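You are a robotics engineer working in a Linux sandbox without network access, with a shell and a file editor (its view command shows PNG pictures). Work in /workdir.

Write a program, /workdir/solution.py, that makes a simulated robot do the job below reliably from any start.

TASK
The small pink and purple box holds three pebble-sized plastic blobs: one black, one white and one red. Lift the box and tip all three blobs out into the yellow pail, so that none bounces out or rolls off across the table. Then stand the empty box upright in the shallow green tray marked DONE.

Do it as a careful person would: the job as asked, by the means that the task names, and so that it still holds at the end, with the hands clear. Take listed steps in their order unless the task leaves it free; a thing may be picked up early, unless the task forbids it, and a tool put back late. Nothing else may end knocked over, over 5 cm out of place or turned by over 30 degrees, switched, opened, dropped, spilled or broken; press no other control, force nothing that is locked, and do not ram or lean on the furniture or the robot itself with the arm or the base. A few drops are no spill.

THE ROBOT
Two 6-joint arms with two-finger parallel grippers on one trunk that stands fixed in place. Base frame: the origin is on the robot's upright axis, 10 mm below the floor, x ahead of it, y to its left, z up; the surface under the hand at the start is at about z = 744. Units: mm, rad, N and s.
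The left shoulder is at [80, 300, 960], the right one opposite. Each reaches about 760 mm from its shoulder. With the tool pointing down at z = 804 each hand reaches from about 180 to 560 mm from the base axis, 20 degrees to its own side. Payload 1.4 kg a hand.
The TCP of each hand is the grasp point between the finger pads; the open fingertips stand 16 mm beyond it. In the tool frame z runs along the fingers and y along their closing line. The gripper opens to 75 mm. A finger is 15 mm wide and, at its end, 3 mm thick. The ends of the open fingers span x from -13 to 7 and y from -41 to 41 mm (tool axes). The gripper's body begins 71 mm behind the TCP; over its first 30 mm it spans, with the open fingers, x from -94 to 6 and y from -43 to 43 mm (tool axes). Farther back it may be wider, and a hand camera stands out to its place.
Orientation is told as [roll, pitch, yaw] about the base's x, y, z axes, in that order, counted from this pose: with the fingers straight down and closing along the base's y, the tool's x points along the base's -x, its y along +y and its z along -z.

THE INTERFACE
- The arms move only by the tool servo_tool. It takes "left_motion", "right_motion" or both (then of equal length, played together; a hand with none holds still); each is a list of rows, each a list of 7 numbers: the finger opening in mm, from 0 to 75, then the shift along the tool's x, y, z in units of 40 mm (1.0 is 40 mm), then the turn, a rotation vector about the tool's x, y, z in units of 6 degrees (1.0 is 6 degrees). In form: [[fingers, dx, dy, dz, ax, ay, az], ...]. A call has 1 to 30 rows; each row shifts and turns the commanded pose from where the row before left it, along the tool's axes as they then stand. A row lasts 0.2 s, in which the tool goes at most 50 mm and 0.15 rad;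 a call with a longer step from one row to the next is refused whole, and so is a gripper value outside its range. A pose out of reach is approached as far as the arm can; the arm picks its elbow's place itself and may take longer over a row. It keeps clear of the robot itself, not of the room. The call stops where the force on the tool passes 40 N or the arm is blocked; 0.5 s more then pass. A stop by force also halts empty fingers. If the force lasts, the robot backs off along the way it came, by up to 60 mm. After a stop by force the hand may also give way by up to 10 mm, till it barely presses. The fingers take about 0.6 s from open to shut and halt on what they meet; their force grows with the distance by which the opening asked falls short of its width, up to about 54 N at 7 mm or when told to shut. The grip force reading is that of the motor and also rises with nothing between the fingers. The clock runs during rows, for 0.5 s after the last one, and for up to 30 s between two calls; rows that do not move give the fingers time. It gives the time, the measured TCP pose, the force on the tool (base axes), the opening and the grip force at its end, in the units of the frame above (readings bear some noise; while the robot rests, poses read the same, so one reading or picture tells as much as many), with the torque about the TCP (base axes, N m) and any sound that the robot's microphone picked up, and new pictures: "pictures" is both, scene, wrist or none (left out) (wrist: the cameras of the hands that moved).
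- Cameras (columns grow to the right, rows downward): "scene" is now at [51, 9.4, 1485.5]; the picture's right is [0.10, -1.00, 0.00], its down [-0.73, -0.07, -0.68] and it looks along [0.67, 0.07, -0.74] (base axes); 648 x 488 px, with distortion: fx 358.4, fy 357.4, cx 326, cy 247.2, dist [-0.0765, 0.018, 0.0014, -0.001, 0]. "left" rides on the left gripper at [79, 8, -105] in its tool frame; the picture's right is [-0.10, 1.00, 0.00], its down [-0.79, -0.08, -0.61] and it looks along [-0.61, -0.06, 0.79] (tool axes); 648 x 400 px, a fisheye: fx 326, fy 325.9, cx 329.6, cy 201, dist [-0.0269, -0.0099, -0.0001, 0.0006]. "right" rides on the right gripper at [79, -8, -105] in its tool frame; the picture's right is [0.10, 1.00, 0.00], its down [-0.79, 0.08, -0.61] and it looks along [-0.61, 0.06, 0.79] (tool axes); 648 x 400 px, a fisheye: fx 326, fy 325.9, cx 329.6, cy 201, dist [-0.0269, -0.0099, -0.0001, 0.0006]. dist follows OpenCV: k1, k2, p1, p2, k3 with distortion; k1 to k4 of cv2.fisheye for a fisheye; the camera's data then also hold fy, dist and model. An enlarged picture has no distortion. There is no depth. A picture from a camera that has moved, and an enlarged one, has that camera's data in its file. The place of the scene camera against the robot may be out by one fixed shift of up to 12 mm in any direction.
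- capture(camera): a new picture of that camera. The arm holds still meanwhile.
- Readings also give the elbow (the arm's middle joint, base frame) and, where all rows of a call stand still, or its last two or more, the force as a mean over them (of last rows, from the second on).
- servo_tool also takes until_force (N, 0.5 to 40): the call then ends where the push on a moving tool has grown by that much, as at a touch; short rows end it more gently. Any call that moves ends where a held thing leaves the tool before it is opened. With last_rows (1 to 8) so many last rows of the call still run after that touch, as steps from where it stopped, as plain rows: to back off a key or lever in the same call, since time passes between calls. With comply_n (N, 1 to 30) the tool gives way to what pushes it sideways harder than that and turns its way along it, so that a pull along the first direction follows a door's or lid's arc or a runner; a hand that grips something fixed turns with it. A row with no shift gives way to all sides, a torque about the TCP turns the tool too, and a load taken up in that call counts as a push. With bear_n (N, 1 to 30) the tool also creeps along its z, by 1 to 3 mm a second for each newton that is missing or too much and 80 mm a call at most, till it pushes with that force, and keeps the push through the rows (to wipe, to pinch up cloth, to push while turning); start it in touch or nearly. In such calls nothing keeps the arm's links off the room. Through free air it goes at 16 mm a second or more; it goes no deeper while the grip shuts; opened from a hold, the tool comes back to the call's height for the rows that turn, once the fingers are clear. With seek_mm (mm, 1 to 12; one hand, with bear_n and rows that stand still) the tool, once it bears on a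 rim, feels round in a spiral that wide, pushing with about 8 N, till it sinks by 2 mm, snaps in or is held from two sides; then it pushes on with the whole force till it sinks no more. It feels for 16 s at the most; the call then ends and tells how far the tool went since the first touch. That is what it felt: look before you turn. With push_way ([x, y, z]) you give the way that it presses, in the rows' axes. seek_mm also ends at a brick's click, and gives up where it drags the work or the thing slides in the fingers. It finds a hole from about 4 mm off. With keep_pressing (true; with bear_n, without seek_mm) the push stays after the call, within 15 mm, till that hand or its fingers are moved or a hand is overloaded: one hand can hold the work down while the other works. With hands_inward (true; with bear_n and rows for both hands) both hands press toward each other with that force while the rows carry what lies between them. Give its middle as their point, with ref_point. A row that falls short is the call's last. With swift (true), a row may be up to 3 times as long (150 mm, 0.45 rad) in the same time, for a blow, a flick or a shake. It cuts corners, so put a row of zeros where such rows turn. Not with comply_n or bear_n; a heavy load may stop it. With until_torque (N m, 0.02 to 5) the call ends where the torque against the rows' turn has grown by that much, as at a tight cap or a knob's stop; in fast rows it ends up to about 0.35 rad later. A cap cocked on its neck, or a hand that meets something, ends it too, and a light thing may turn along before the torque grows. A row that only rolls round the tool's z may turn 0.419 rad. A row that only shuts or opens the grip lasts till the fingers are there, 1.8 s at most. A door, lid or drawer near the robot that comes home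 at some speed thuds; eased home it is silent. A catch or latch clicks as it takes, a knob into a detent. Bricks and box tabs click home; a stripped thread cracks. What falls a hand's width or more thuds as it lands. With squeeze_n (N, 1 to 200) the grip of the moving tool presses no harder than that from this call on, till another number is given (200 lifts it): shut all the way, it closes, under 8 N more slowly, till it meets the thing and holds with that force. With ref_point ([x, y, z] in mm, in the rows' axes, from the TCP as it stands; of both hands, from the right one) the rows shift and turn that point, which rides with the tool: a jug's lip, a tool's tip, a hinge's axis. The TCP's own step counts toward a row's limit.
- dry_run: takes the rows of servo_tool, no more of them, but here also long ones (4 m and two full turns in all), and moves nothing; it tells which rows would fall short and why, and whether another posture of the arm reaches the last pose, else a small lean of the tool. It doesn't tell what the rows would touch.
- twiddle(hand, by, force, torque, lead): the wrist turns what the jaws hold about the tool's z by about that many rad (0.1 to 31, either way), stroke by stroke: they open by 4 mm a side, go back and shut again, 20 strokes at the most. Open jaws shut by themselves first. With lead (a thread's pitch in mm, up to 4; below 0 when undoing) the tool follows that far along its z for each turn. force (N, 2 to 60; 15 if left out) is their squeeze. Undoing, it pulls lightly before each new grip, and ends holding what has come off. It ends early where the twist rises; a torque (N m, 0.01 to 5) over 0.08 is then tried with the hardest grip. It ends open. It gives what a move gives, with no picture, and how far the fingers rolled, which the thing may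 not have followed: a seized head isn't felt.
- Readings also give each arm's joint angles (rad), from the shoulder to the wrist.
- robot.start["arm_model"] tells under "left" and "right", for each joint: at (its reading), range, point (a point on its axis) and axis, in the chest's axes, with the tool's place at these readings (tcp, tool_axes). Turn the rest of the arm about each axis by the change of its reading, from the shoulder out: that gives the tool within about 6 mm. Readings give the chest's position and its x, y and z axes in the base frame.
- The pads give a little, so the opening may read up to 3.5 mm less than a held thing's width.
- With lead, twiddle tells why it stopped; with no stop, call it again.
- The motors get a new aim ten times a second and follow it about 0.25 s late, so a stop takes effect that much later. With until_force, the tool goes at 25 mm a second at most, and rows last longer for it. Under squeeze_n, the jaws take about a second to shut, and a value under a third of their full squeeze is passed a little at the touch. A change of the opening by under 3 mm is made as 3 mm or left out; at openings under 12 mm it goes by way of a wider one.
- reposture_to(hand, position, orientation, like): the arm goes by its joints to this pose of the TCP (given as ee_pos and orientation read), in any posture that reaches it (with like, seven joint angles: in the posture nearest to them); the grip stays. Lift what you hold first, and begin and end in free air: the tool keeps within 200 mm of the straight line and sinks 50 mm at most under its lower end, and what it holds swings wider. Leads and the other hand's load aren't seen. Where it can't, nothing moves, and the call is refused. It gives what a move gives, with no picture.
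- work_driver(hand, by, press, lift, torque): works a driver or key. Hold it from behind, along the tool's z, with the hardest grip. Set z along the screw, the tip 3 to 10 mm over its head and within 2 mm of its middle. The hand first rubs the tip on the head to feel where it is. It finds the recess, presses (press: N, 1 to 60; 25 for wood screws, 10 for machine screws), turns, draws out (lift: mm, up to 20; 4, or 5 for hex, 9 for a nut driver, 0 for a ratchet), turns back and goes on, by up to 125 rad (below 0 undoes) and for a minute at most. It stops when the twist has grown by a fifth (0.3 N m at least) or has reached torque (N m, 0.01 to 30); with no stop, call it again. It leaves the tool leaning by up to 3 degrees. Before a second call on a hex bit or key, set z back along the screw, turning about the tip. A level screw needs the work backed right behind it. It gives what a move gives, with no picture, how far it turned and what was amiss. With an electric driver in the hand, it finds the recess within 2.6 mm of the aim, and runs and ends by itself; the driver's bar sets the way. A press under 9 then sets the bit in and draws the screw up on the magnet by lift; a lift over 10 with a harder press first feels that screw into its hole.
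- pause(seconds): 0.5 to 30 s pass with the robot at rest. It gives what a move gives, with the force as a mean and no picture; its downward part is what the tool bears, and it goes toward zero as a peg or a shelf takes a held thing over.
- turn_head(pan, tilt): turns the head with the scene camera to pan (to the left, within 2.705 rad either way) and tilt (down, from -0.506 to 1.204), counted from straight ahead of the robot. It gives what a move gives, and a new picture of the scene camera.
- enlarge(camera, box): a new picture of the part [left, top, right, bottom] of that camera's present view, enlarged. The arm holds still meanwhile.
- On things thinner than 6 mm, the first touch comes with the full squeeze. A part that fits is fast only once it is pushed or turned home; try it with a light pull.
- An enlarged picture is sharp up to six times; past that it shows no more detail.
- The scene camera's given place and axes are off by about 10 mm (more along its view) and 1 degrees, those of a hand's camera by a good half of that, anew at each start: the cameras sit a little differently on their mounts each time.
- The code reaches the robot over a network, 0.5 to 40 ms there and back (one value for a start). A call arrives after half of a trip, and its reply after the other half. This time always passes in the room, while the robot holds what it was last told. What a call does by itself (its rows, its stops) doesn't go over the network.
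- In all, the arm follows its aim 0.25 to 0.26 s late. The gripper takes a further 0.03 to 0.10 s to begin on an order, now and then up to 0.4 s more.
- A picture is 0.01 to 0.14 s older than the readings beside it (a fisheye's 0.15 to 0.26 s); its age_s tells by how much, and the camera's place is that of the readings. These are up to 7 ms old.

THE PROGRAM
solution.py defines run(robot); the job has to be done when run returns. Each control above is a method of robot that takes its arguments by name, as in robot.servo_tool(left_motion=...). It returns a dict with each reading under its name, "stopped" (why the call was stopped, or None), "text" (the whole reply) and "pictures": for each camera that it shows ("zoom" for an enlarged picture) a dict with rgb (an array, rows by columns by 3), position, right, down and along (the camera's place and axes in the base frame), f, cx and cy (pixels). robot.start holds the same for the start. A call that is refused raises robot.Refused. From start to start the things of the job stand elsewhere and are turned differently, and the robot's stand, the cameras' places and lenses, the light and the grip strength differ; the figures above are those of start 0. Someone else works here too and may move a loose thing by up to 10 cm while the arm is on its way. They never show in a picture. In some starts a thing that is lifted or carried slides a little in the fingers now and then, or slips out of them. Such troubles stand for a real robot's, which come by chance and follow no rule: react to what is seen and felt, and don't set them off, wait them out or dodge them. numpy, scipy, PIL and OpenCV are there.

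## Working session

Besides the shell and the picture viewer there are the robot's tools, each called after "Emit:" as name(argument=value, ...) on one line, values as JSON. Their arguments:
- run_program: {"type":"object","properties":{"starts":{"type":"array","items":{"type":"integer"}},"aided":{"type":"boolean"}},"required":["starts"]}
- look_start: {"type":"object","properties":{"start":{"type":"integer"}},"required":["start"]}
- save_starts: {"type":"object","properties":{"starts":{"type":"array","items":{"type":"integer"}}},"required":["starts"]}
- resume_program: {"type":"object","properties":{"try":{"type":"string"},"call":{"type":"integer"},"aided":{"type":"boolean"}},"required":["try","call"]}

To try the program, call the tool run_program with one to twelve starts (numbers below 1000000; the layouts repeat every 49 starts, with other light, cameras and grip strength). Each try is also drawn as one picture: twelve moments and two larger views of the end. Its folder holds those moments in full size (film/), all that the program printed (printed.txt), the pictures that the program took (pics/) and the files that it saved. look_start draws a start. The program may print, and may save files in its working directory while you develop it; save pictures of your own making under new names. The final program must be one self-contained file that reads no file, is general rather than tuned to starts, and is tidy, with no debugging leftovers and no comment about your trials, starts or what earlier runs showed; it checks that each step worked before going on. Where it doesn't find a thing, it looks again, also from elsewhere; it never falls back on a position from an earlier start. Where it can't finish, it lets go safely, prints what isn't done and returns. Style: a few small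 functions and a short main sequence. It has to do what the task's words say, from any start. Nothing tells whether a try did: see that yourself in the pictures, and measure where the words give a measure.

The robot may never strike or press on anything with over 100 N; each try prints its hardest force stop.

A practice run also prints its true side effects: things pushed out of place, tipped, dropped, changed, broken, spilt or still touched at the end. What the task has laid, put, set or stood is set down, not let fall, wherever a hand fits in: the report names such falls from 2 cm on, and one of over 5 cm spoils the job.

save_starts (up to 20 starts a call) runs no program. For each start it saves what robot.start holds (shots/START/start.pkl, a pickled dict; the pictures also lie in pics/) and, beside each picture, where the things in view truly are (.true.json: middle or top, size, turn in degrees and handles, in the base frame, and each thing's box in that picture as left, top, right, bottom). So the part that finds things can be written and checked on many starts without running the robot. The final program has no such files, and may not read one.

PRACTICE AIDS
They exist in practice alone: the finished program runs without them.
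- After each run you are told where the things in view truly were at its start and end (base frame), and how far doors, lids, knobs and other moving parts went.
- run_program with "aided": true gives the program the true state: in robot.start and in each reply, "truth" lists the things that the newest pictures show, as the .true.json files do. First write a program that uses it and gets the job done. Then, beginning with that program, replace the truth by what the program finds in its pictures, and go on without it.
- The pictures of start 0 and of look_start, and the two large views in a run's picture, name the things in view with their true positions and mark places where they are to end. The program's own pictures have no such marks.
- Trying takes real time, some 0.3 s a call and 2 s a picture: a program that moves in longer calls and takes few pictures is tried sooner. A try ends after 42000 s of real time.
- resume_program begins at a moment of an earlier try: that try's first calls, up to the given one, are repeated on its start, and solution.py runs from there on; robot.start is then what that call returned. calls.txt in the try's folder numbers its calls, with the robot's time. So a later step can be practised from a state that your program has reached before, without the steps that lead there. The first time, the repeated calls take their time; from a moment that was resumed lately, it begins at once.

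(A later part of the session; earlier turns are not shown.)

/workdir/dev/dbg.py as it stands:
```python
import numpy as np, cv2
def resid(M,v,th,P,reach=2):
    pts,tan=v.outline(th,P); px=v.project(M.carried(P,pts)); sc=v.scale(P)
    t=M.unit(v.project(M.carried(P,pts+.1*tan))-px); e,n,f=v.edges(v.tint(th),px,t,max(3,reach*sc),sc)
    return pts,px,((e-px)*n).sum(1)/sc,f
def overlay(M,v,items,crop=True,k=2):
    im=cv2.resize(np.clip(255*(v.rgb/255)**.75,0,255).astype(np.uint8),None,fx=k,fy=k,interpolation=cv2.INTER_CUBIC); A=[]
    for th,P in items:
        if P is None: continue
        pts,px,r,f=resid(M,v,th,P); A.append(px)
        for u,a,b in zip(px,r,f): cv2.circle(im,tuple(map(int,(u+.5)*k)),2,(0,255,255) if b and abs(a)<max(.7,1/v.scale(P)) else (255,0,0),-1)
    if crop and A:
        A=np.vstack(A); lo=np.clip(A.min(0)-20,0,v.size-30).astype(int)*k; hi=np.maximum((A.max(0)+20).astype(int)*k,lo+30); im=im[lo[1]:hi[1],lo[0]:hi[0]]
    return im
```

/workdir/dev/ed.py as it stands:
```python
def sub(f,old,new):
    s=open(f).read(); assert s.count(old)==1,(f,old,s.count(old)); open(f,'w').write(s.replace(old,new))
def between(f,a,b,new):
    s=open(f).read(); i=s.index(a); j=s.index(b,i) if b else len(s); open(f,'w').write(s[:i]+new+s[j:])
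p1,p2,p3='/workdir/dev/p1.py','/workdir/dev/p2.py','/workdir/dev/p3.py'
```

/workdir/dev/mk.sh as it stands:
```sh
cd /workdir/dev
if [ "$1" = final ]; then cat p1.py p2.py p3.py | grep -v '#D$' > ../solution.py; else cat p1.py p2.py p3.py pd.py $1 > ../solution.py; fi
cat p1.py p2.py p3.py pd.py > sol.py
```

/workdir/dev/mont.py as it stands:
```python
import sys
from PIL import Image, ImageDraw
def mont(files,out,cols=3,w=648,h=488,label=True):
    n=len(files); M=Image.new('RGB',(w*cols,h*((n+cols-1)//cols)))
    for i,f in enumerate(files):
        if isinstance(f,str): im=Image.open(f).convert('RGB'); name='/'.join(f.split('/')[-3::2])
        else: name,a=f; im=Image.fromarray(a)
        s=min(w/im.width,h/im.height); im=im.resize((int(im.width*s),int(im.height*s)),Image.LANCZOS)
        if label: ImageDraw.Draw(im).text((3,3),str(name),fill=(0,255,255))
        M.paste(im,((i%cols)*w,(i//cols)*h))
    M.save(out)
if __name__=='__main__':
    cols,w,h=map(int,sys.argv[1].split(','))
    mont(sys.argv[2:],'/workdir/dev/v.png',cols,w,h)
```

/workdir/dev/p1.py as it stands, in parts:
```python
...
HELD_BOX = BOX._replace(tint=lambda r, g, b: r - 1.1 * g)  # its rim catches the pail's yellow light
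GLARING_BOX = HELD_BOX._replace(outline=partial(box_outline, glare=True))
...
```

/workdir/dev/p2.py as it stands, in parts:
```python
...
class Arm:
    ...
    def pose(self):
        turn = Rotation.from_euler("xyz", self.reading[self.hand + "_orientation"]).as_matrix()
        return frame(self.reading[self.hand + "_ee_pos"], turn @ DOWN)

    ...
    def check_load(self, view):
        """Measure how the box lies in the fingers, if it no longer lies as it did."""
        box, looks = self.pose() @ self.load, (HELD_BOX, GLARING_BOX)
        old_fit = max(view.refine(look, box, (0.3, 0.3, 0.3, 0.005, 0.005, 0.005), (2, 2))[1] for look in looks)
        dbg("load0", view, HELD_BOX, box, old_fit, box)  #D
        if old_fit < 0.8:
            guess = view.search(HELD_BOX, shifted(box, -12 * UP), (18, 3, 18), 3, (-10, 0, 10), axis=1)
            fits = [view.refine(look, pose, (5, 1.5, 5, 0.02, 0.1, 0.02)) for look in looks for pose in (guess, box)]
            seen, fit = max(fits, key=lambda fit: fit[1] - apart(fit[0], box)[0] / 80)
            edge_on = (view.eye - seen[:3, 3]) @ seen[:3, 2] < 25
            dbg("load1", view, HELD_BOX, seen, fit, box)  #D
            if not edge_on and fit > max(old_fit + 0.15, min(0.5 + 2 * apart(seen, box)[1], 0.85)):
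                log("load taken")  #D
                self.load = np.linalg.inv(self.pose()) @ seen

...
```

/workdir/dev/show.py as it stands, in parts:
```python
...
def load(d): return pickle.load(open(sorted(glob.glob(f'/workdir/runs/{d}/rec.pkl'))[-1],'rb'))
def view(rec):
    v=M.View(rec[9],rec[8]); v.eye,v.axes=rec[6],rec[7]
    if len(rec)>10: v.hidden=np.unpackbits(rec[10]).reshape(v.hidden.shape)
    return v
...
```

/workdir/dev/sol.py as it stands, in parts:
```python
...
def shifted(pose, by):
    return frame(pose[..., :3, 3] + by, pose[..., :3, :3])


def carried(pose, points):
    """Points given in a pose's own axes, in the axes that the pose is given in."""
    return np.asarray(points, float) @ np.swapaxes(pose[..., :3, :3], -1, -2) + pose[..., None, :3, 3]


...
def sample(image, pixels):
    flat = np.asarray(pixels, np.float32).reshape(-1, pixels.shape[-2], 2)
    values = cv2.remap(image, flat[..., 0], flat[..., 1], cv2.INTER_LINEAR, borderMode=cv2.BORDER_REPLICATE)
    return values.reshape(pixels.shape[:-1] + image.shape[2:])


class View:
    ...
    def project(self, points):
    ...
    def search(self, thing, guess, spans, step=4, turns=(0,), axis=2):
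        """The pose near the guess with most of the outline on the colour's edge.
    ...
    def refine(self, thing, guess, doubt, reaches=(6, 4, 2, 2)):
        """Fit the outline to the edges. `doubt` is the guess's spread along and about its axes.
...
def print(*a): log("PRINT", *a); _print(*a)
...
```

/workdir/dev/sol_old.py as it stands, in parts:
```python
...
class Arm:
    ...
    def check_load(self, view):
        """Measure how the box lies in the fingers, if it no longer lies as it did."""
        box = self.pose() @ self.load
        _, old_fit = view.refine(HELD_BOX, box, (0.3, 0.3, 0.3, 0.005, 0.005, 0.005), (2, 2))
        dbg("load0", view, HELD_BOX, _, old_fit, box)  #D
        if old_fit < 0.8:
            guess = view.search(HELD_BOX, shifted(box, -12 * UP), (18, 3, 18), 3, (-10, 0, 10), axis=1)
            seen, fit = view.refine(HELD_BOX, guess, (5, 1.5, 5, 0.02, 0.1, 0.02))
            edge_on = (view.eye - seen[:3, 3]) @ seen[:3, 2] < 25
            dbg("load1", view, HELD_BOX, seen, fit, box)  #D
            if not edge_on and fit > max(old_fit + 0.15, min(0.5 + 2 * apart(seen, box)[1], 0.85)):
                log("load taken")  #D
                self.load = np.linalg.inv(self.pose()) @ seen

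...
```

```bash
cd /workdir/dev; cat sum.py show.py load9.py common.py
```

```text
"""one compact block per run"""
import sys,glob,re; sys.path.insert(0,'/workdir/dev')
import numpy as np, sol as M
from show import load
for p in sys.argv[1:]:
  for d in sorted(glob.glob(f'/workdir/runs/{p}*'),key=lambda d:int(d.split('start')[1])):
    d=d.split('/')[-1]; R,C=load(d); T=open(f'/workdir/runs/{d}/log.txt').read().split('\n')
    takes=' '.join(l.split()[2][0]+l.split()[3]+'/'+l.split()[4] for l in T if '] take' in l)
    mf=lambda t:min([r[4] for r in R if r[1]==t] or [9])
    mo=[max(r[4] for r in R if r[1]=='mount '+h) for h in ('left','right')]
    print(f"{d}: {takes} | fit box {mf('box'):.2f} pail {mf('pail'):.2f} tray {mf('tray'):.2f} mount {mo[0]:.2f} {mo[1]:.2f} | touch",*[l.split('[')[2].split(']')[0].split()[2] for l in T if '] touch' in l],'| route',max([float(l.split()[-1]) for l in T if '] route' in l] or [0]))
    pail=None; L=[]
    for n,k,r in C:
        Tt={t['name']:t for t in r.get('truth',[])}; h='left' if 'left_motion' in k else 'right'
        if 'small pail' in Tt: pail=np.array(Tt['small pail']['centre'])+[0,0,50]
        b=Tt.get('small printed box')
        if b and pail is not None and b['tilt']>88:
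            x,y,_=pail-M.shoulder(h); L.append([b['tilt'],*((np.array(b['centre'])-pail)@M.about(2,np.arctan2(y,x))+M.about(1,-b['tilt']*M.DEG)@[-37,0,19]),bool(r.get('heard'))])
    if L:
        L=np.array(L); K=L[(L[:,0]>=100)&(L[:,0]<=114)]
        if len(K): print('   true lip',K[:,1:4].min(0).round().astype(int),K[:,1:4].max(0).round().astype(int),'zmin',int(L[:,3].min()),'max tilt',L[:,0].max(),'thuds',L[L[:,4]>0,0])
    for l in T:
        m=re.search(r'load1.*fit=(\S+) d=\[(.*?)\]',l)
        if re.search('PRINT|Error',l) or (m and float(m[1])>.6 and np.linalg.norm(np.array(m[2].split(),float))>12): print('   ',l[:100])
"""show.py cols,w,h crop run:tag[:call,call] ..."""
import sys,pickle,glob,numpy as np
sys.path.insert(0,'/workdir/dev')
import sol as M
from dbg import overlay
from mont import mont
TH={t.name:t for t in (M.BOX,M.PAIL,M.TRAY,M.FINGERS)}
TH.update({s.shape.name+str(int(s.shape.height)):s.shape for s in (M.ON_SIDE,M.ON_END,M.UPSIDE_DOWN)})
def load(d): return pickle.load(open(sorted(glob.glob(f'/workdir/runs/{d}/rec.pkl'))[-1],'rb'))
def view(rec):
    v=M.View(rec[9],rec[8]); v.eye,v.axes=rec[6],rec[7]
    if len(rec)>10: v.hidden=np.unpackbits(rec[10]).reshape(v.hidden.shape)
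    return v
if __name__=='__main__':
    cols,w,h=map(int,sys.argv[1].split(',')); crop=int(sys.argv[2]); L=[]
    for a in sys.argv[3:]:
        p=a.split(':'); R,C=load(p[0])
        for r in R:
            if r[1].startswith(p[1]) and (len(p)<3 or str(r[0]) in p[2].split(',')):
                L.append((f'{p[0]} {r[0]} {r[1]} {r[4]:.2f}',overlay(M,view(r),[(M.HELD_BOX if r[1].startswith('load') else TH[r[2]],r[3])],crop=bool(crop))))
    mont(L,'/workdir/dev/v.png',cols,w,h)
"""first look after each grip: old vs new load estimate"""
import sys,glob; sys.path.insert(0,'/workdir/dev')
import numpy as np, sol as M, sol_old as O
from show import load, view
from multiprocessing import Pool
class A:
    def pose(s): return np.eye(4)
def job(d):
    R,C=load(d); out=[]
    for r in R:
        if r[1]=='load0' and r[4]<.8:
            res=[]
            for X in (O,M):
                v=X.View(r[9],r[8]); v.eye,v.axes=r[6],r[7]; a=A(); a.load=r[5]; X.Arm.check_load(a,v); res.append(((np.linalg.inv(r[5])@a.load)[:3,3].round(),round(float(X._REC[-1][4]),2)))
            if max(np.linalg.norm(x[0]) for x in res)>6: out.append(f'{d} {r[0]} old {res[0][0]} {res[0][1]} new {res[1][0]} {res[1][1]}')
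    return out
D=[d.split('/')[-1] for p in sys.argv[1:] for d in sorted(glob.glob(f'/workdir/runs/{p}*'))]
for o in Pool(2).map(job,D):
    for l in o: print(l)
import json,pickle,os,numpy as np
def truth(s):
    T={}
    for c in ('scene','left','right'):
        for t in json.load(open(f'/workdir/shots/{s}/pics/000_{c}.true.json'))['things']:
            T.setdefault(t['name'],[])
            if not any(t['centre']==u['centre'] for u in T[t['name']]): T[t['name']].append(t)
    return T
def start(s): return pickle.load(open(f'/workdir/shots/{s}/start.pkl','rb'))
```

```bash
cd /workdir/dev; python show.py 3,640,400 0 020_start197:mount:0,32 020_start197:load1:41,56,63,70,84; python sum.py 020_start197
```

```text
020_start197: l20/0.2 l20/0.2 l-30/0.9 l-30/0.9 r10/0.1 | fit box 0.83 pail 0.67 tray 0.91 mount 0.75 0.90 | touch 2.9 9.5 0.3 2.5 | route 1.2
   true lip [31 -4 15] [37 -1 22] zmin 15 max tilt 125.0 thuds [110.]
    [41] load1 box [440.5  77.7 798.8] fit=0.89 d=[-1.  -1.1 12.6] r=[ 1.4 -0.8  0.3]
```

View /workdir/dev/v.png

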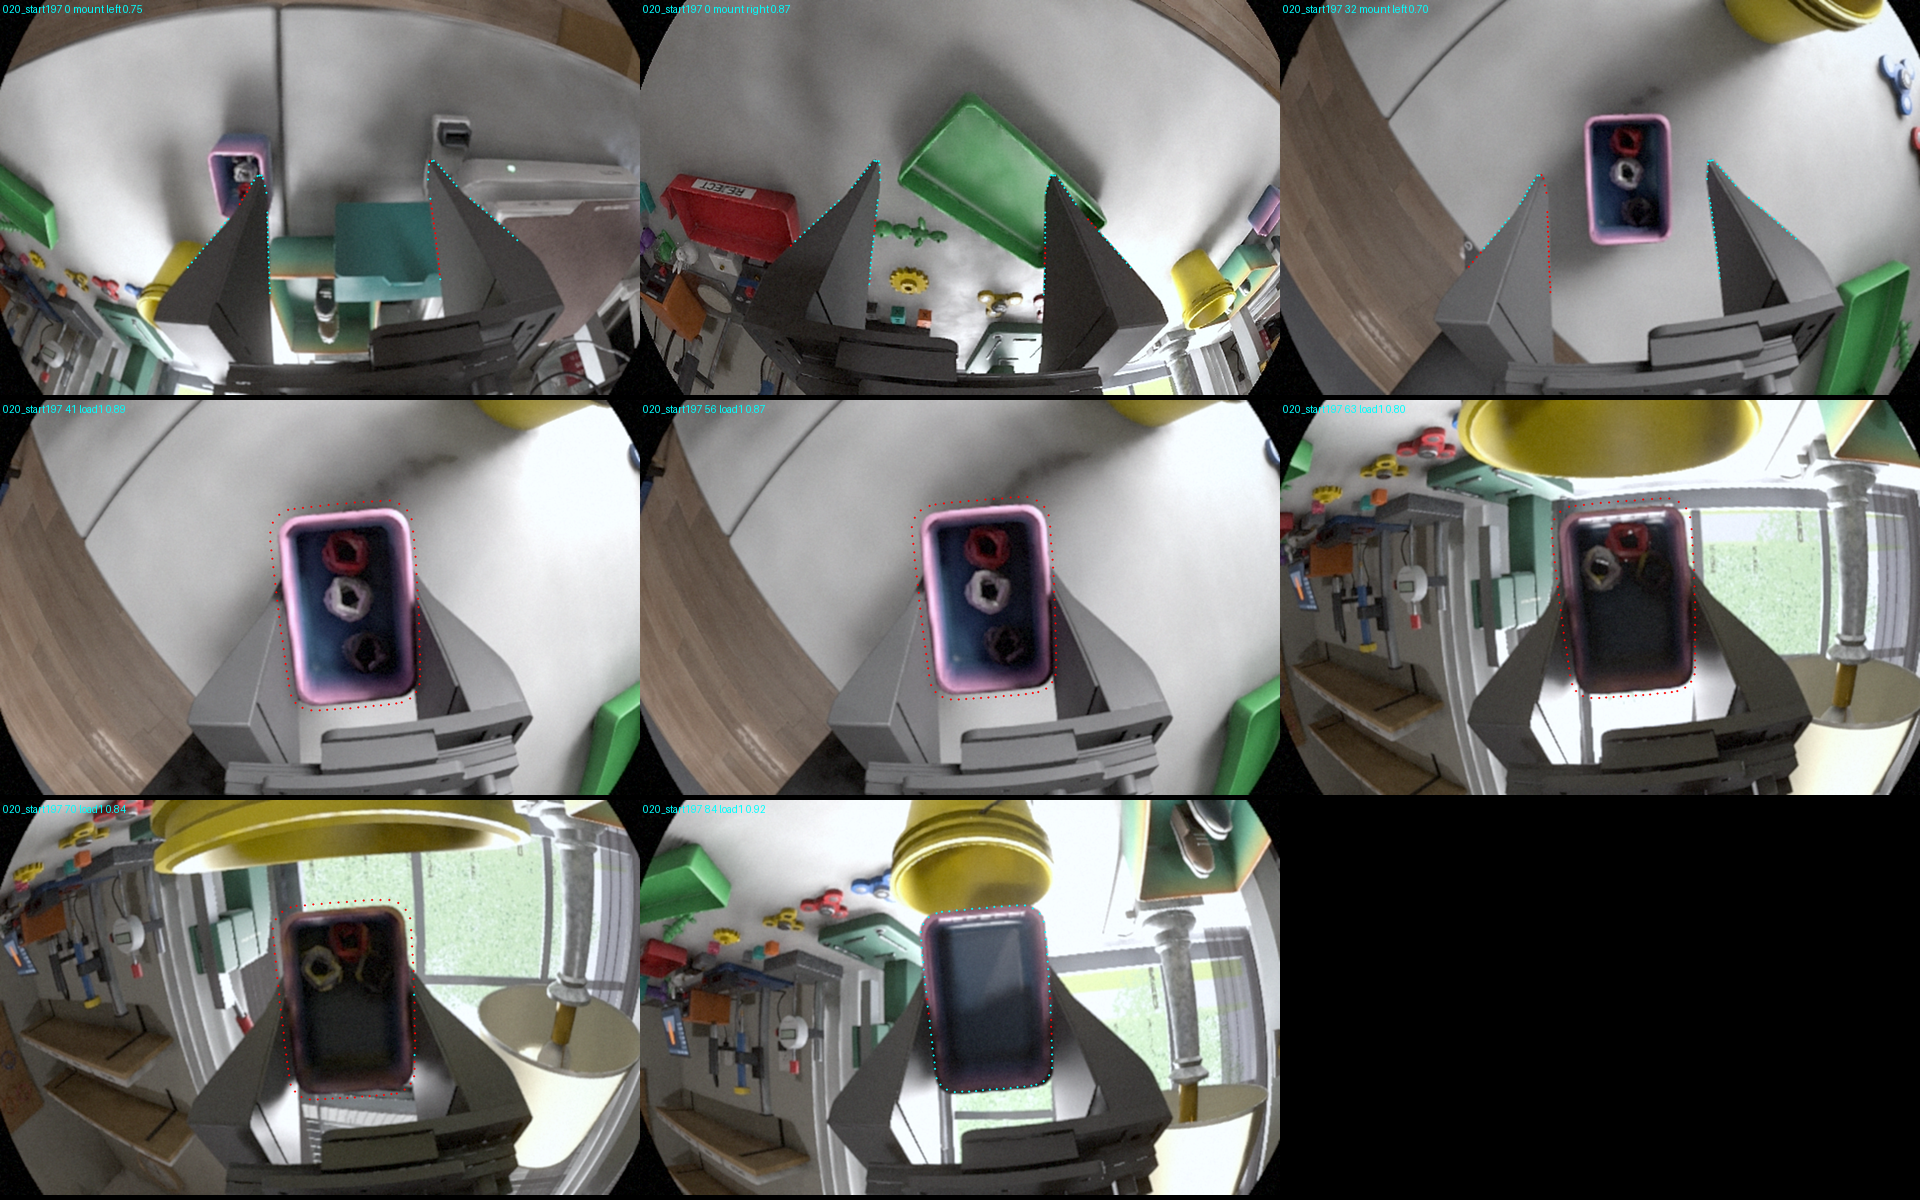

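```bash
cd /workdir/dev; cat > glare.py <<'E'
import sys,glob,pickle; sys.path.insert(0,'/workdir/dev')
import numpy as np, sol as M
from show import load, view
from multiprocessing import Pool
def job(d):
    try: R,C=load(d)
    except Exception: return []
    out=[]; last=None
    for r in R:
        if r[1]=='box': last=r[0]
        if r[1]=='load0' and last is not None and len(r)>10:
            last=None
            v=view(r); box=r[5]
            guess=v.search(M.HELD_BOX,M.shifted(box,-12*M.UP),(18,3,18),3,(-10,0,10),axis=1)
            res=[]
            for look in (M.HELD_BOX,M.GLARING_BOX):
                s,f=max((v.refine(look,p,(5,1.5,5,.02,.1,.02)) for p in (guess,box)),key=lambda x:x[1])
                px=v.project(M.carried(s,M.BOX_RIM-1.4*M.BOX_NORMALS)); c=M.sample(np.float32(r[9]['rgb']),px[None])[0]
                res.append(((np.linalg.inv(box)@s)[:3,3].round(1),round(float(f),2),np.percentile(c[:,0],[20,50,80]).round(),np.percentile(c.min(1),[20,50,80]).round()))
            out.append((d,r[0],res))
    return out
D=[d.split('/')[-1] for p in sys.argv[1:] for d in sorted(glob.glob(f'/workdir/runs/{p}*'))]
O=sum(Pool(2).map(job,D),[]); pickle.dump(O,open('glare.pkl','wb'))
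print(len(O))
for d,c,res in O:
    if abs(res[0][0][2])>5.5 or res[0][1]<.7 or res[1][2][1]>235: print(d,c,*res[0],'|',*res[1])
E
time python glare.py 01 020
```

```text
197
010_start4 73 [5.8 0.5 5.7] 0.99 [ 57.  75. 120.] [36. 50. 79.] | [-4.  -0.8  9.4] 0.93 [25. 42. 77.] [23. 34. 66.]
011_start10 18 [ -4.   -0.5 -19.5] 0.86 [ 52.  98. 140.] [35. 65. 93.] | [-0.7 -0.5 -9.8] 0.72 [24. 32. 84.] [15. 23. 82.]
011_start7 19 [-5.9  0.  -8.6] 0.96 [ 68.  91. 118.] [44. 62. 78.] | [-4.8  1.  -0.2] 0.67 [30. 45. 97.] [20. 32. 90.]
011_start7 44 [  0.6  -0.4 -10.5] 0.86 [ 26. 145. 187.] [ 14.  95. 128.] | [ 0.5  0.3 -0.4] 0.86 [ 19.  67. 108.] [ 14.  57. 101.]
012_start13 17 [ 6.7 -0.8 -6.9] 0.95 [ 82.  92. 103.] [59. 65. 75.] | [-1.   0.3 -0.7] 0.87 [100. 143. 225.] [ 82. 120. 213.]
012_start14 83 [ -1.7   0.  -18.4] 1.0 [ 72. 101. 150.] [ 50.  71. 109.] | [-6.2 -0.5 -9.5] 0.87 [ 26.  71. 126.] [ 22.  68. 117.]
012_start15 14 [ -0.7   0.3 -14.9] 0.88 [108. 131. 154.] [ 80.  94. 113.] | [-4.9 -0.  -9.1] 0.75 [ 29.  71. 187.] [ 24.  56. 181.]
012_start15 51 [0.7 0.7 6.5] 0.83 [ 41. 101. 165.] [ 25.  68. 114.] | [-1.3 -0.1 16.9] 0.78 [ 34.  91. 117.] [ 33.  91. 117.]
012_start16 32 [-2.8  0.3 -9.2] 0.84 [ 69. 126. 191.] [ 46.  85. 131.] | [-2.8  0.4  1.9] 0.8 [ 48.  97. 131.] [ 45.  95. 127.]
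012_start16 107 [ -3.4   0.8 -12.3] 0.94 [ 57. 112. 152.] [ 39.  72. 100.] | [-9.5 -0.3 -3.4] 0.86 [ 22.  49. 146.] [ 19.  42. 134.]
013_start31 37 [  2.3  -0.2 -23.6] 0.93 [ 63. 110. 135.] [40. 73. 92.] | [  0.2   0.1 -11.3] 0.79 [62. 87. 95.] [56. 81. 91.]
014_start45 18 [ 9.3 -1.5 -8.2] 0.87 [105. 128. 150.] [63. 79. 95.] | [ 0.5 -0.7 -0.7] 0.88 [ 97. 207. 246.] [ 61. 149. 211.]
017_start18 144 [ 1.3 -0.1  0.5] 0.68 [157. 188. 204.] [123. 145. 167.] | [-0.3 -0.1  4.1] 0.75 [ 35. 118. 175.] [ 25. 102. 153.]
018_start22 19 [-0.5 -1.8 -6.7] 0.89 [ 68. 113. 152.] [ 47.  90. 108.] | [-6.6 -0.6 -0.3] 0.77 [ 33.  76. 178.] [ 28.  59. 178.]
019_start145 21 [  1.3  -1.2 -19.4] 0.84 [119. 137. 164.] [ 89. 102. 116.] | [ -5.7  -0.3 -13.5] 0.84 [175. 233. 254.] [140. 215. 247.]
019_start145 59 [ -1.2   0.5 -19.9] 0.86 [ 68. 161. 185.] [ 44. 109. 129.] | [-1.8  0.4 -9.4] 0.83 [ 46.  88. 122.] [ 37.  83. 120.]
019_start145 146 [ -5.2   0.4 -10.7] 1.0 [ 94. 151. 180.] [ 72. 112. 133.] | [-11.3   1.1  -5.4] 0.84 [ 45.  91. 169.] [ 39.  83. 166.]
019_start145 174 [ 14.7  -0.5 -25.3] 0.89 [ 96. 124. 160.] [ 68.  88. 121.] | [  4.9  -0.7 -18.9] 0.86 [ 66. 127. 232.] [ 51. 107. 209.]
019_start146 17 [-0.2 -1.  -6.8] 0.78 [ 73. 116. 152.] [ 53.  93. 129.] | [-5.7  0.  -1.3] 0.86 [ 36.  89. 202.] [ 31.  76. 202.]
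019_start146 37 [ -2.7   0.3 -21. ] 0.88 [ 33. 148. 180.] [ 21. 106. 132.] | [-3.   0.5 -7.6] 0.86 [ 60. 107. 123.] [ 58. 107. 123.]
019_start146 105 [1.  0.5 5.9] 0.91 [ 40. 108. 197.] [ 25.  82. 143.] | [-5.8 -1.  13.7] 0.88 [ 21.  39. 176.] [ 19.  37. 174.]
020_start197 19 [10.3 -0.  -8.1] 0.84 [113. 130. 149.] [ 80.  91. 107.] | [ 2.  -0.1 -1.4] 0.91 [158. 211. 237.] [124. 191. 224.]
020_start216 91 [  2.2  -0.1 -15.4] 0.92 [ 85. 119. 162.] [ 47.  87. 120.] | [ -5.8  -1.4 -10.3] 0.87 [ 26.  56. 158.] [ 22.  35. 140.]
020_start219 96 [6.5 0.7 7.3] 0.96 [ 60.  77. 113.] [41. 53. 77.] | [-2.6 -1.   9.8] 0.93 [32. 42. 92.] [15. 30. 50.]
real	0m10.955s
user	0m17.507s
sys	0m2.342s
```

```bash
cd /workdir/dev; cat > glare2.py <<'E'
import sys,glob,pickle; sys.path.insert(0,'/workdir/dev')
import numpy as np, sol as M
from show import load, view
from mont import mont
O=pickle.load(open('glare.pkl','rb')); L=[]
for d,c,res in O:
    if res[0][0][2]<-6.5:
        R,C=load(d); r=[r for r in R if r[0]==c and r[1]=='load0'][0]; v=view(r)
        x,y=v.project(r[5][:3,3]).astype(int); im=np.asarray(r[9]['rgb'])[max(y-125,0):max(y-125,0)+220,x-110:x+110]
        L.append((f'{d[:3]} {d[9:]} {c} {res[0][0][2]} {res[1][0][2]}',im))
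mont(L,'v.png',5,380,380); print(len(L))
E
python glare2.py
```

```text
19
```

View /workdir/dev/v.png

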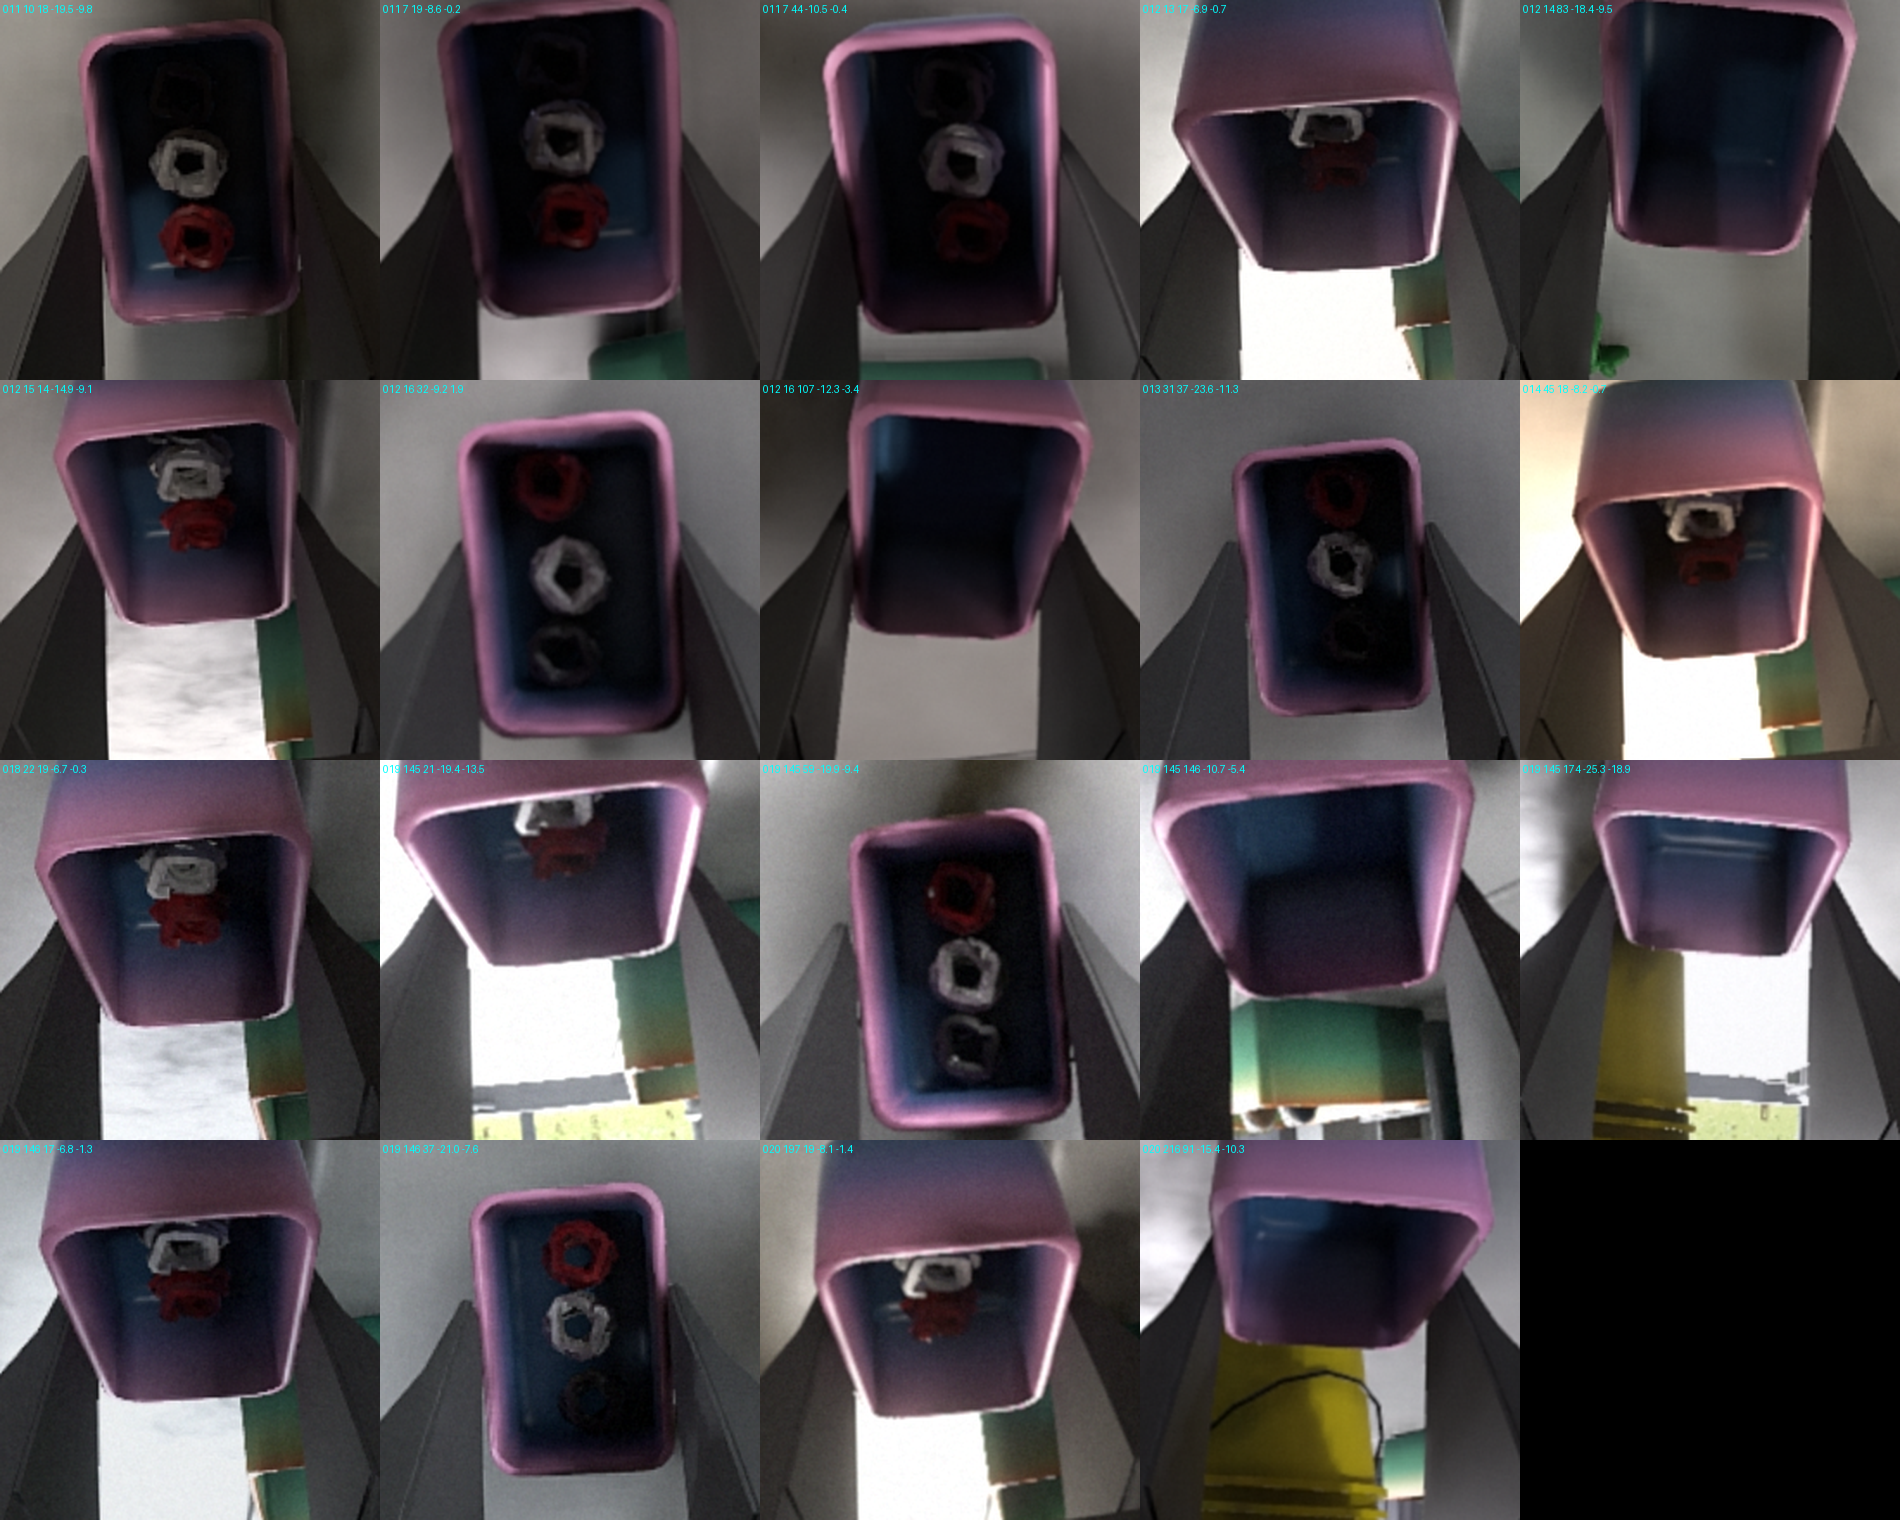

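```bash
cd /workdir/dev; cp p1.py p1.bak4; cp p2.py p2.bak4; cp p3.py p3.bak4; python - <<'E'
from ed import *
sub(p2,'''        box, looks = self.pose() @ self.load, (HELD_BOX, GLARING_BOX)
''','''        box = self.pose() @ self.load
        looks = [HELD_BOX, GLARING_BOX] if self.lean > 0 else [HELD_BOX]  # only a rim seen at a slant glares
''')
E
sh mk.sh; cd ..; cut -c1-170 runs/020_start140/log.txt | grep -v "lip\|ways\|mount" | head -60;  echo; cut -c1-170 runs/020_start145/log.txt | grep -v "lip\|ways\|mount" | sed -n 4,22p
```

```text
[3] scene box [468.4 324.3 740.2] fit=0.96 
[3] scene pail [546.   78.7 811. ] fit=0.99 
[3] scene tray [ 508.6 -213.7  713.2] fit=1.00 
[4] scene box [461.3 319.  752.2] fit=0.96 d=[ 12.    9.  -20.8] r=[-0.1  0.1 -0.1]
[4] scene pail [545.6  78.6 811.4] fit=0.98 d=[ 18.    2.6 -23.6] r=[0.6 0.1 0. ]
[4] scene tray [ 508.1 -213.5  714.1] fit=1.00 d=[ 31.6 -14.7 -50.9] r=[ 0.3  0.2 -0.1]
[4] take left 30 0.4 direct 355.7 relay 1.9
[4] route left 0.0 0.0 0.0 0.5 0.7 0.0
[6] box box [449.7 280.7 747.4] fit=0.59 d=[  0.7 -29.2 -25.6] r=[1.5 0.7 2. ]
[7] scene box [462.9 320.3 749.4] fit=0.86 d=[ 13.8  10.4 -23.6] r=[-0.1  0.1 -0.6]
[7] reconciled left [  0.7 -29.3 -25.6]
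[8] scene box [462.4 319.7 750.3] fit=0.86 d=[ 13.3   9.7 -22.7] r=[-0.   0.1  0. ]
[8] scene tray [ 508.1 -213.4  714.1] fit=1.00 d=[ 31.4 -14.5 -50.9] r=[0.3 0.2 0. ]
[8] take left 30 0.4 direct 336.6 relay 1.9
[8] route left 0.0 0.0 0.0 0.5 0.7 0.0
[10] box box [463.4 284.2 744.4] fit=0.99 d=[13.6  3.6 -3. ] r=[-0.2  7.3 -0.7]
[13] box box [467.4 286.1 749.4] fit=0.97 d=[4. 2. 5.] r=[-0.2  0.2  0.3]
[15] box box [467.1 285.7 750.1] fit=0.97 d=[-0.2 -0.5  0.6] r=[-0.  -0.1  0.2]
[20] load0 box [464.1 286.4 772.4] fit=0.67 d=[0. 0. 0.] r=[0. 0. 0.]
[20] load1 box [468.9 286.9 771.8] fit=0.93 d=[ 4.8  0.5 -0.6] r=[-0.8  0.8 -0.9]
[20] load taken
[21] scene pail [546.2  78.7 811.1] fit=1.00 d=[ 18.    2.6 -23.9] r=[0.6 0.1 2.2]
[21] scene tray [ 508.2 -213.5  714.3] fit=1.00 d=[ 31.5 -14.7 -50.7] r=[0.3 0.2 0. ]
[21] route left 0.0 0.0 0.0 0.5 0.7 0.0
[26] touch [-1.9  1.4  7.9] [-1.5, 1.6, -1.4]
[30] scene box [418.7 176.7 736.6] fit=0.57 d=[  8.7  -3.3 -36.4] r=[ 0.   0.  -0.3]
[30] scene tray [ 508.2 -213.7  713.9] fit=1.00 d=[ 31.3 -14.7 -51.1] r=[0.2 0.1 0. ]
[30] take left -35 1.0 direct 1.0 relay 1.2
[30] route left 0.0 0.0 0.0 0.5 0.7 0.0
[32] box box [407.3 142.1 778.7] fit=1.00 d=[-12.9 -11.2  28.6] r=[-1.5  2.6  2.3]
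[35] box box [410.7 140.8 776.5] fit=1.00 d=[ 3.4 -1.3 -2.2] r=[ 0.3  2.6 -0.7]
[39] load0 box [411.4 139.7 798. ] fit=0.50 d=[0. 0. 0.] r=[0. 0. 0.]
[39] load1 box [413.7 141.7 799.4] fit=0.84 d=[2.3 2.  1.4] r=[-1.2  0.8 -0.3]
[39] load taken
[40] scene pail [543.3  78.2 814.6] fit=1.00 d=[ 14.8   1.9 -20.4] r=[0.5 0.1 3.3]
[40] scene tray [ 508.1 -213.5  713.9] fit=1.00 d=[ 31.5 -14.5 -51.1] r=[ 0.3  0.2 -0. ]
[40] route left -120.0 60.0 0.0 0.1 0.2 0.3
[43] load0 box [497.8  56.  925.8] fit=0.68 d=[0. 0. 0.] r=[0. 0. 0.]
[43] load1 box [498.   56.1 926.4] fit=0.71 d=[0.3 0.2 0.6] r=[ 0.3  1.3 -0.1]
[43] rough 38.4
[43] pail pail [555.2  64.1 800.3] fit=0.85 d=[ 26.4  22.7 -38.2] r=[-0.3  3.  -0. ]
[45] load0 box [566.5  59.8 867.6] fit=0.72 d=[0. 0. 0.] r=[0. 0. 0.]
[45] load1 box [566.5  59.8 868. ] fit=0.75 d=[ 0.  -0.   0.4] r=[ 0.2  1.3 -0.1]
[45] pail pail [560.9  60.1 806.6] fit=0.75 d=[ 5.7 -4.   6.3] r=[ 0.8  2.7 -0.1]
[48] load0 box [585.8  49.  861.1] fit=0.72 d=[0. 0. 0.] r=[0. 0. 0.]
[48] load1 box [586.   49.1 861. ] fit=0.74 d=[ 0.2  0.1 -0. ] r=[-0.5  0.1 -0.2]
[48] pail pail [564.5  55.  806.8] fit=0.87 d=[ 3.6 -5.1  0.2] r=[ 2.  -0.3 -0.2]
[52] load0 box [584.   44.7 854.2] fit=0.78 d=[0. 0. 0.] r=[0. 0. 0.]
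[52] load1 box [583.9  44.7 854.4] fit=0.78 d=[-0.   0.   0.3] r=[-0.3  0.2 -0.1]
[52] pail pail [567.4  53.7 805.2] fit=0.80 d=[ 3.  -1.3 -1.6] r=[-0.1 -0.2  0. ]
[56] pail pail [571.7  54.5 802.6] fit=0.76 d=[ 4.3  0.9 -2.6] r=[-0.3 -0.2  0. ]
[60] load0 box [583.8  48.8 849.4] fit=0.79 d=[0. 0. 0.] r=[0. 0. 0.]
[60] load1 box [583.7  48.6 849.4] fit=0.79 d=[-0.1 -0.2  0.1] r=[0.4 0.6 0.2]
[60] pail pail [573.2  57.7 799.4] fit=0.71 d=[ 1.5  3.2 -3.2] r=[0.8 2.1 0. ]
[62] HEARD thud, thud
[66] load0 box [542.6  75.3 893.9] fit=0.79 d=[0. 0. 0.] r=[0. 0. 0.]
[66] load1 box [542.8  75.2 894.3] fit=0.80 d=[ 0.2 -0.1  0.4] r=[ 0.6  1.  -0.1]
[66] empty box [542.6  75.3 893.9] fit=1.00 
[66] rough 5.9
[67] scene pail [545.6  78.6 811.3] fit=0.89 d=[ 18.    2.7 -23.7] r=[ 0.5  0.2 -7.2]

[4] scene box [508.2 313.  737.5] fit=0.95 d=[ 22.6  15.2 -35.5] r=[-0.   0.   1.3]
[4] scene tray [579.7 -11.7 715.4] fit=0.99 d=[ 35.6  -0.9 -49.6] r=[0. 0. 0.]
[4] take left 30 0.4 direct 361.1 relay 2.7
[4] route left 0.0 0.0 0.0 0.5 0.7 0.0
[6] box box [489.8 291.8 771.4] fit=0.91 d=[ 4.3 -6.2 -1.6] r=[ 0.9 -0.5 -0.7]
[8] box box [495.8 291.9 764.2] fit=0.83 d=[ 6.   0.2 -7.2] r=[ 0.5 -4.2  0.7]
[10] box box [496.8 292.2 764.8] fit=0.89 d=[0.9 0.2 0.6] r=[-1.3  0.4 -1.7]
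[15] load0 box [495.5 290.8 784.6] fit=0.09 d=[0. 0. 0.] r=[0. 0. 0.]
[15] load1 box [492.5 291.1 788. ] fit=0.74 d=[-2.9  0.3  3.4] r=[-1.   3.6 -1.9]
[15] load taken
[16] scene tray [580.1 -11.7 714.7] fit=1.00 d=[ 35.8  -1.  -50.3] r=[0.  0.  0.2]
[16] route left 0.0 60.0 0.0 0.1 0.7 0.1
[18] load0 box [429.4 191.8 798.1] fit=0.05 d=[0. 0. 0.] r=[0. 0. 0.]
[18] load1 box [425.  184.3 785. ] fit=0.87 d=[ -4.4  -7.5 -13.1] r=[10.7 -7.3 -0. ]
[18] load taken
[21] touch [0.9 0.1 4.6] [-3.7, 1.1, 0.1]
[25] scene box [455.5 212.2 723. ] fit=0.92 d=[ 30.5  17.2 -50. ] r=[-0.   0.1 -2. ]
[25] scene pail [582.6 143.9 804.4] fit=1.00 d=[ 24.3   6.4 -30.6] r=[ 0.1  0.  20. ]
[25] scene tray [580.  -11.9 714.7] fit=1.00 d=[ 35.7  -1.2 -50.3] r=[ 0.   0.  -0.2]
```

```bash
cd /workdir/dev; python show.py 3,640,400 0 020_start145:load1:15,18 020_start140:box:6,10; grep -n "touch\|load1\|tray tray" ../runs/020_start140/log.txt | tail -8 | cut -c1-150; grep -n "touch\|load1\|tray tray\|take" ../runs/020_start145/log.txt | tail -12 | cut -c1-150
```

```text
84:[66] load1 box [542.8  75.2 894.3] fit=0.80 d=[ 0.2 -0.1  0.4] r=[ 0.6  1.  -0.1]
91:[73] touch [  3.7   2.2 -14.4] [-2.5, 4.7, -0.7]
101:[86] load1 box [388.6 -54.5 785.7] fit=0.97 d=[1.  1.4 0.8] r=[1.4 0.3 0.6]
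107:[89] tray tray [ 504.2 -232.7  757.3] fit=0.96 d=[38.7 -0.  -0.5] r=[ 1.2 -0.6 -3. ]
109:[93] load1 box [ 504.2 -233.6  813.8] fit=0.77 d=[-1.4  0.4  1.2] r=[-0.5  1.2  0.2]
111:[93] tray tray [ 507.4 -234.6  756.4] fit=1.00 d=[ 3.2 -1.9 -0.9] r=[-1.9 -1.3  0.9]
112:[96] touch [ 1.5 -0.2  1. ] [-4.4, -1.8, 0.2]
113:[100] tray tray [ 511.5 -238.8  756.8] fit=1.00 d=[ 4.1 -4.2  0.4] r=[ 1.3 -2.4  0.3]
46:[39] load taken
51:[41] load1 box [580.1 117.8 902.2] fit=0.79 d=[ 1.  -0.3  0.8] r=[ 1.3  2.9 -0.5]
59:[49] load1 box [586.6 121.  888.9] fit=0.76 d=[ 0.5 -0.2  0.7] r=[ 1.   1.8 -0.4]
82:[68] load1 box [414.4  95.6 801. ] fit=0.83 d=[ 2.5  0.7 -3.2] r=[ 2.3 -4.  -0.3]
83:[68] load taken
84:[71] touch [ 1.2 -0.4  4.3] [-1.9, 0.2, -2.3]
89:[75] take right 30 0.8 direct 0.8 relay 2.3
101:[96] tray tray [552.  -24.6 752.2] fit=0.68 d=[10.8 -8.2 -7.6] r=[2.4 0.3 2.8]
103:[99] load1 box [551.8 -27.4 806.9] fit=0.80 d=[-1.2 -1.5 -0.3] r=[-0.5  1.3  0.7]
104:[99] tray tray [554.2 -27.5 758.2] fit=0.97 d=[ 2.2 -2.9  6. ] r=[-0.4  1.6 -2.7]
105:[102] touch [ 3.4  2.7 10.7] [-12.3, -5.7, 2.0]
107:[106] tray tray [549.6 -28.  759.3] fit=1.00 d=[-4.6 -0.5  1.2] r=[ 1.1  0.2 -0.6]
```

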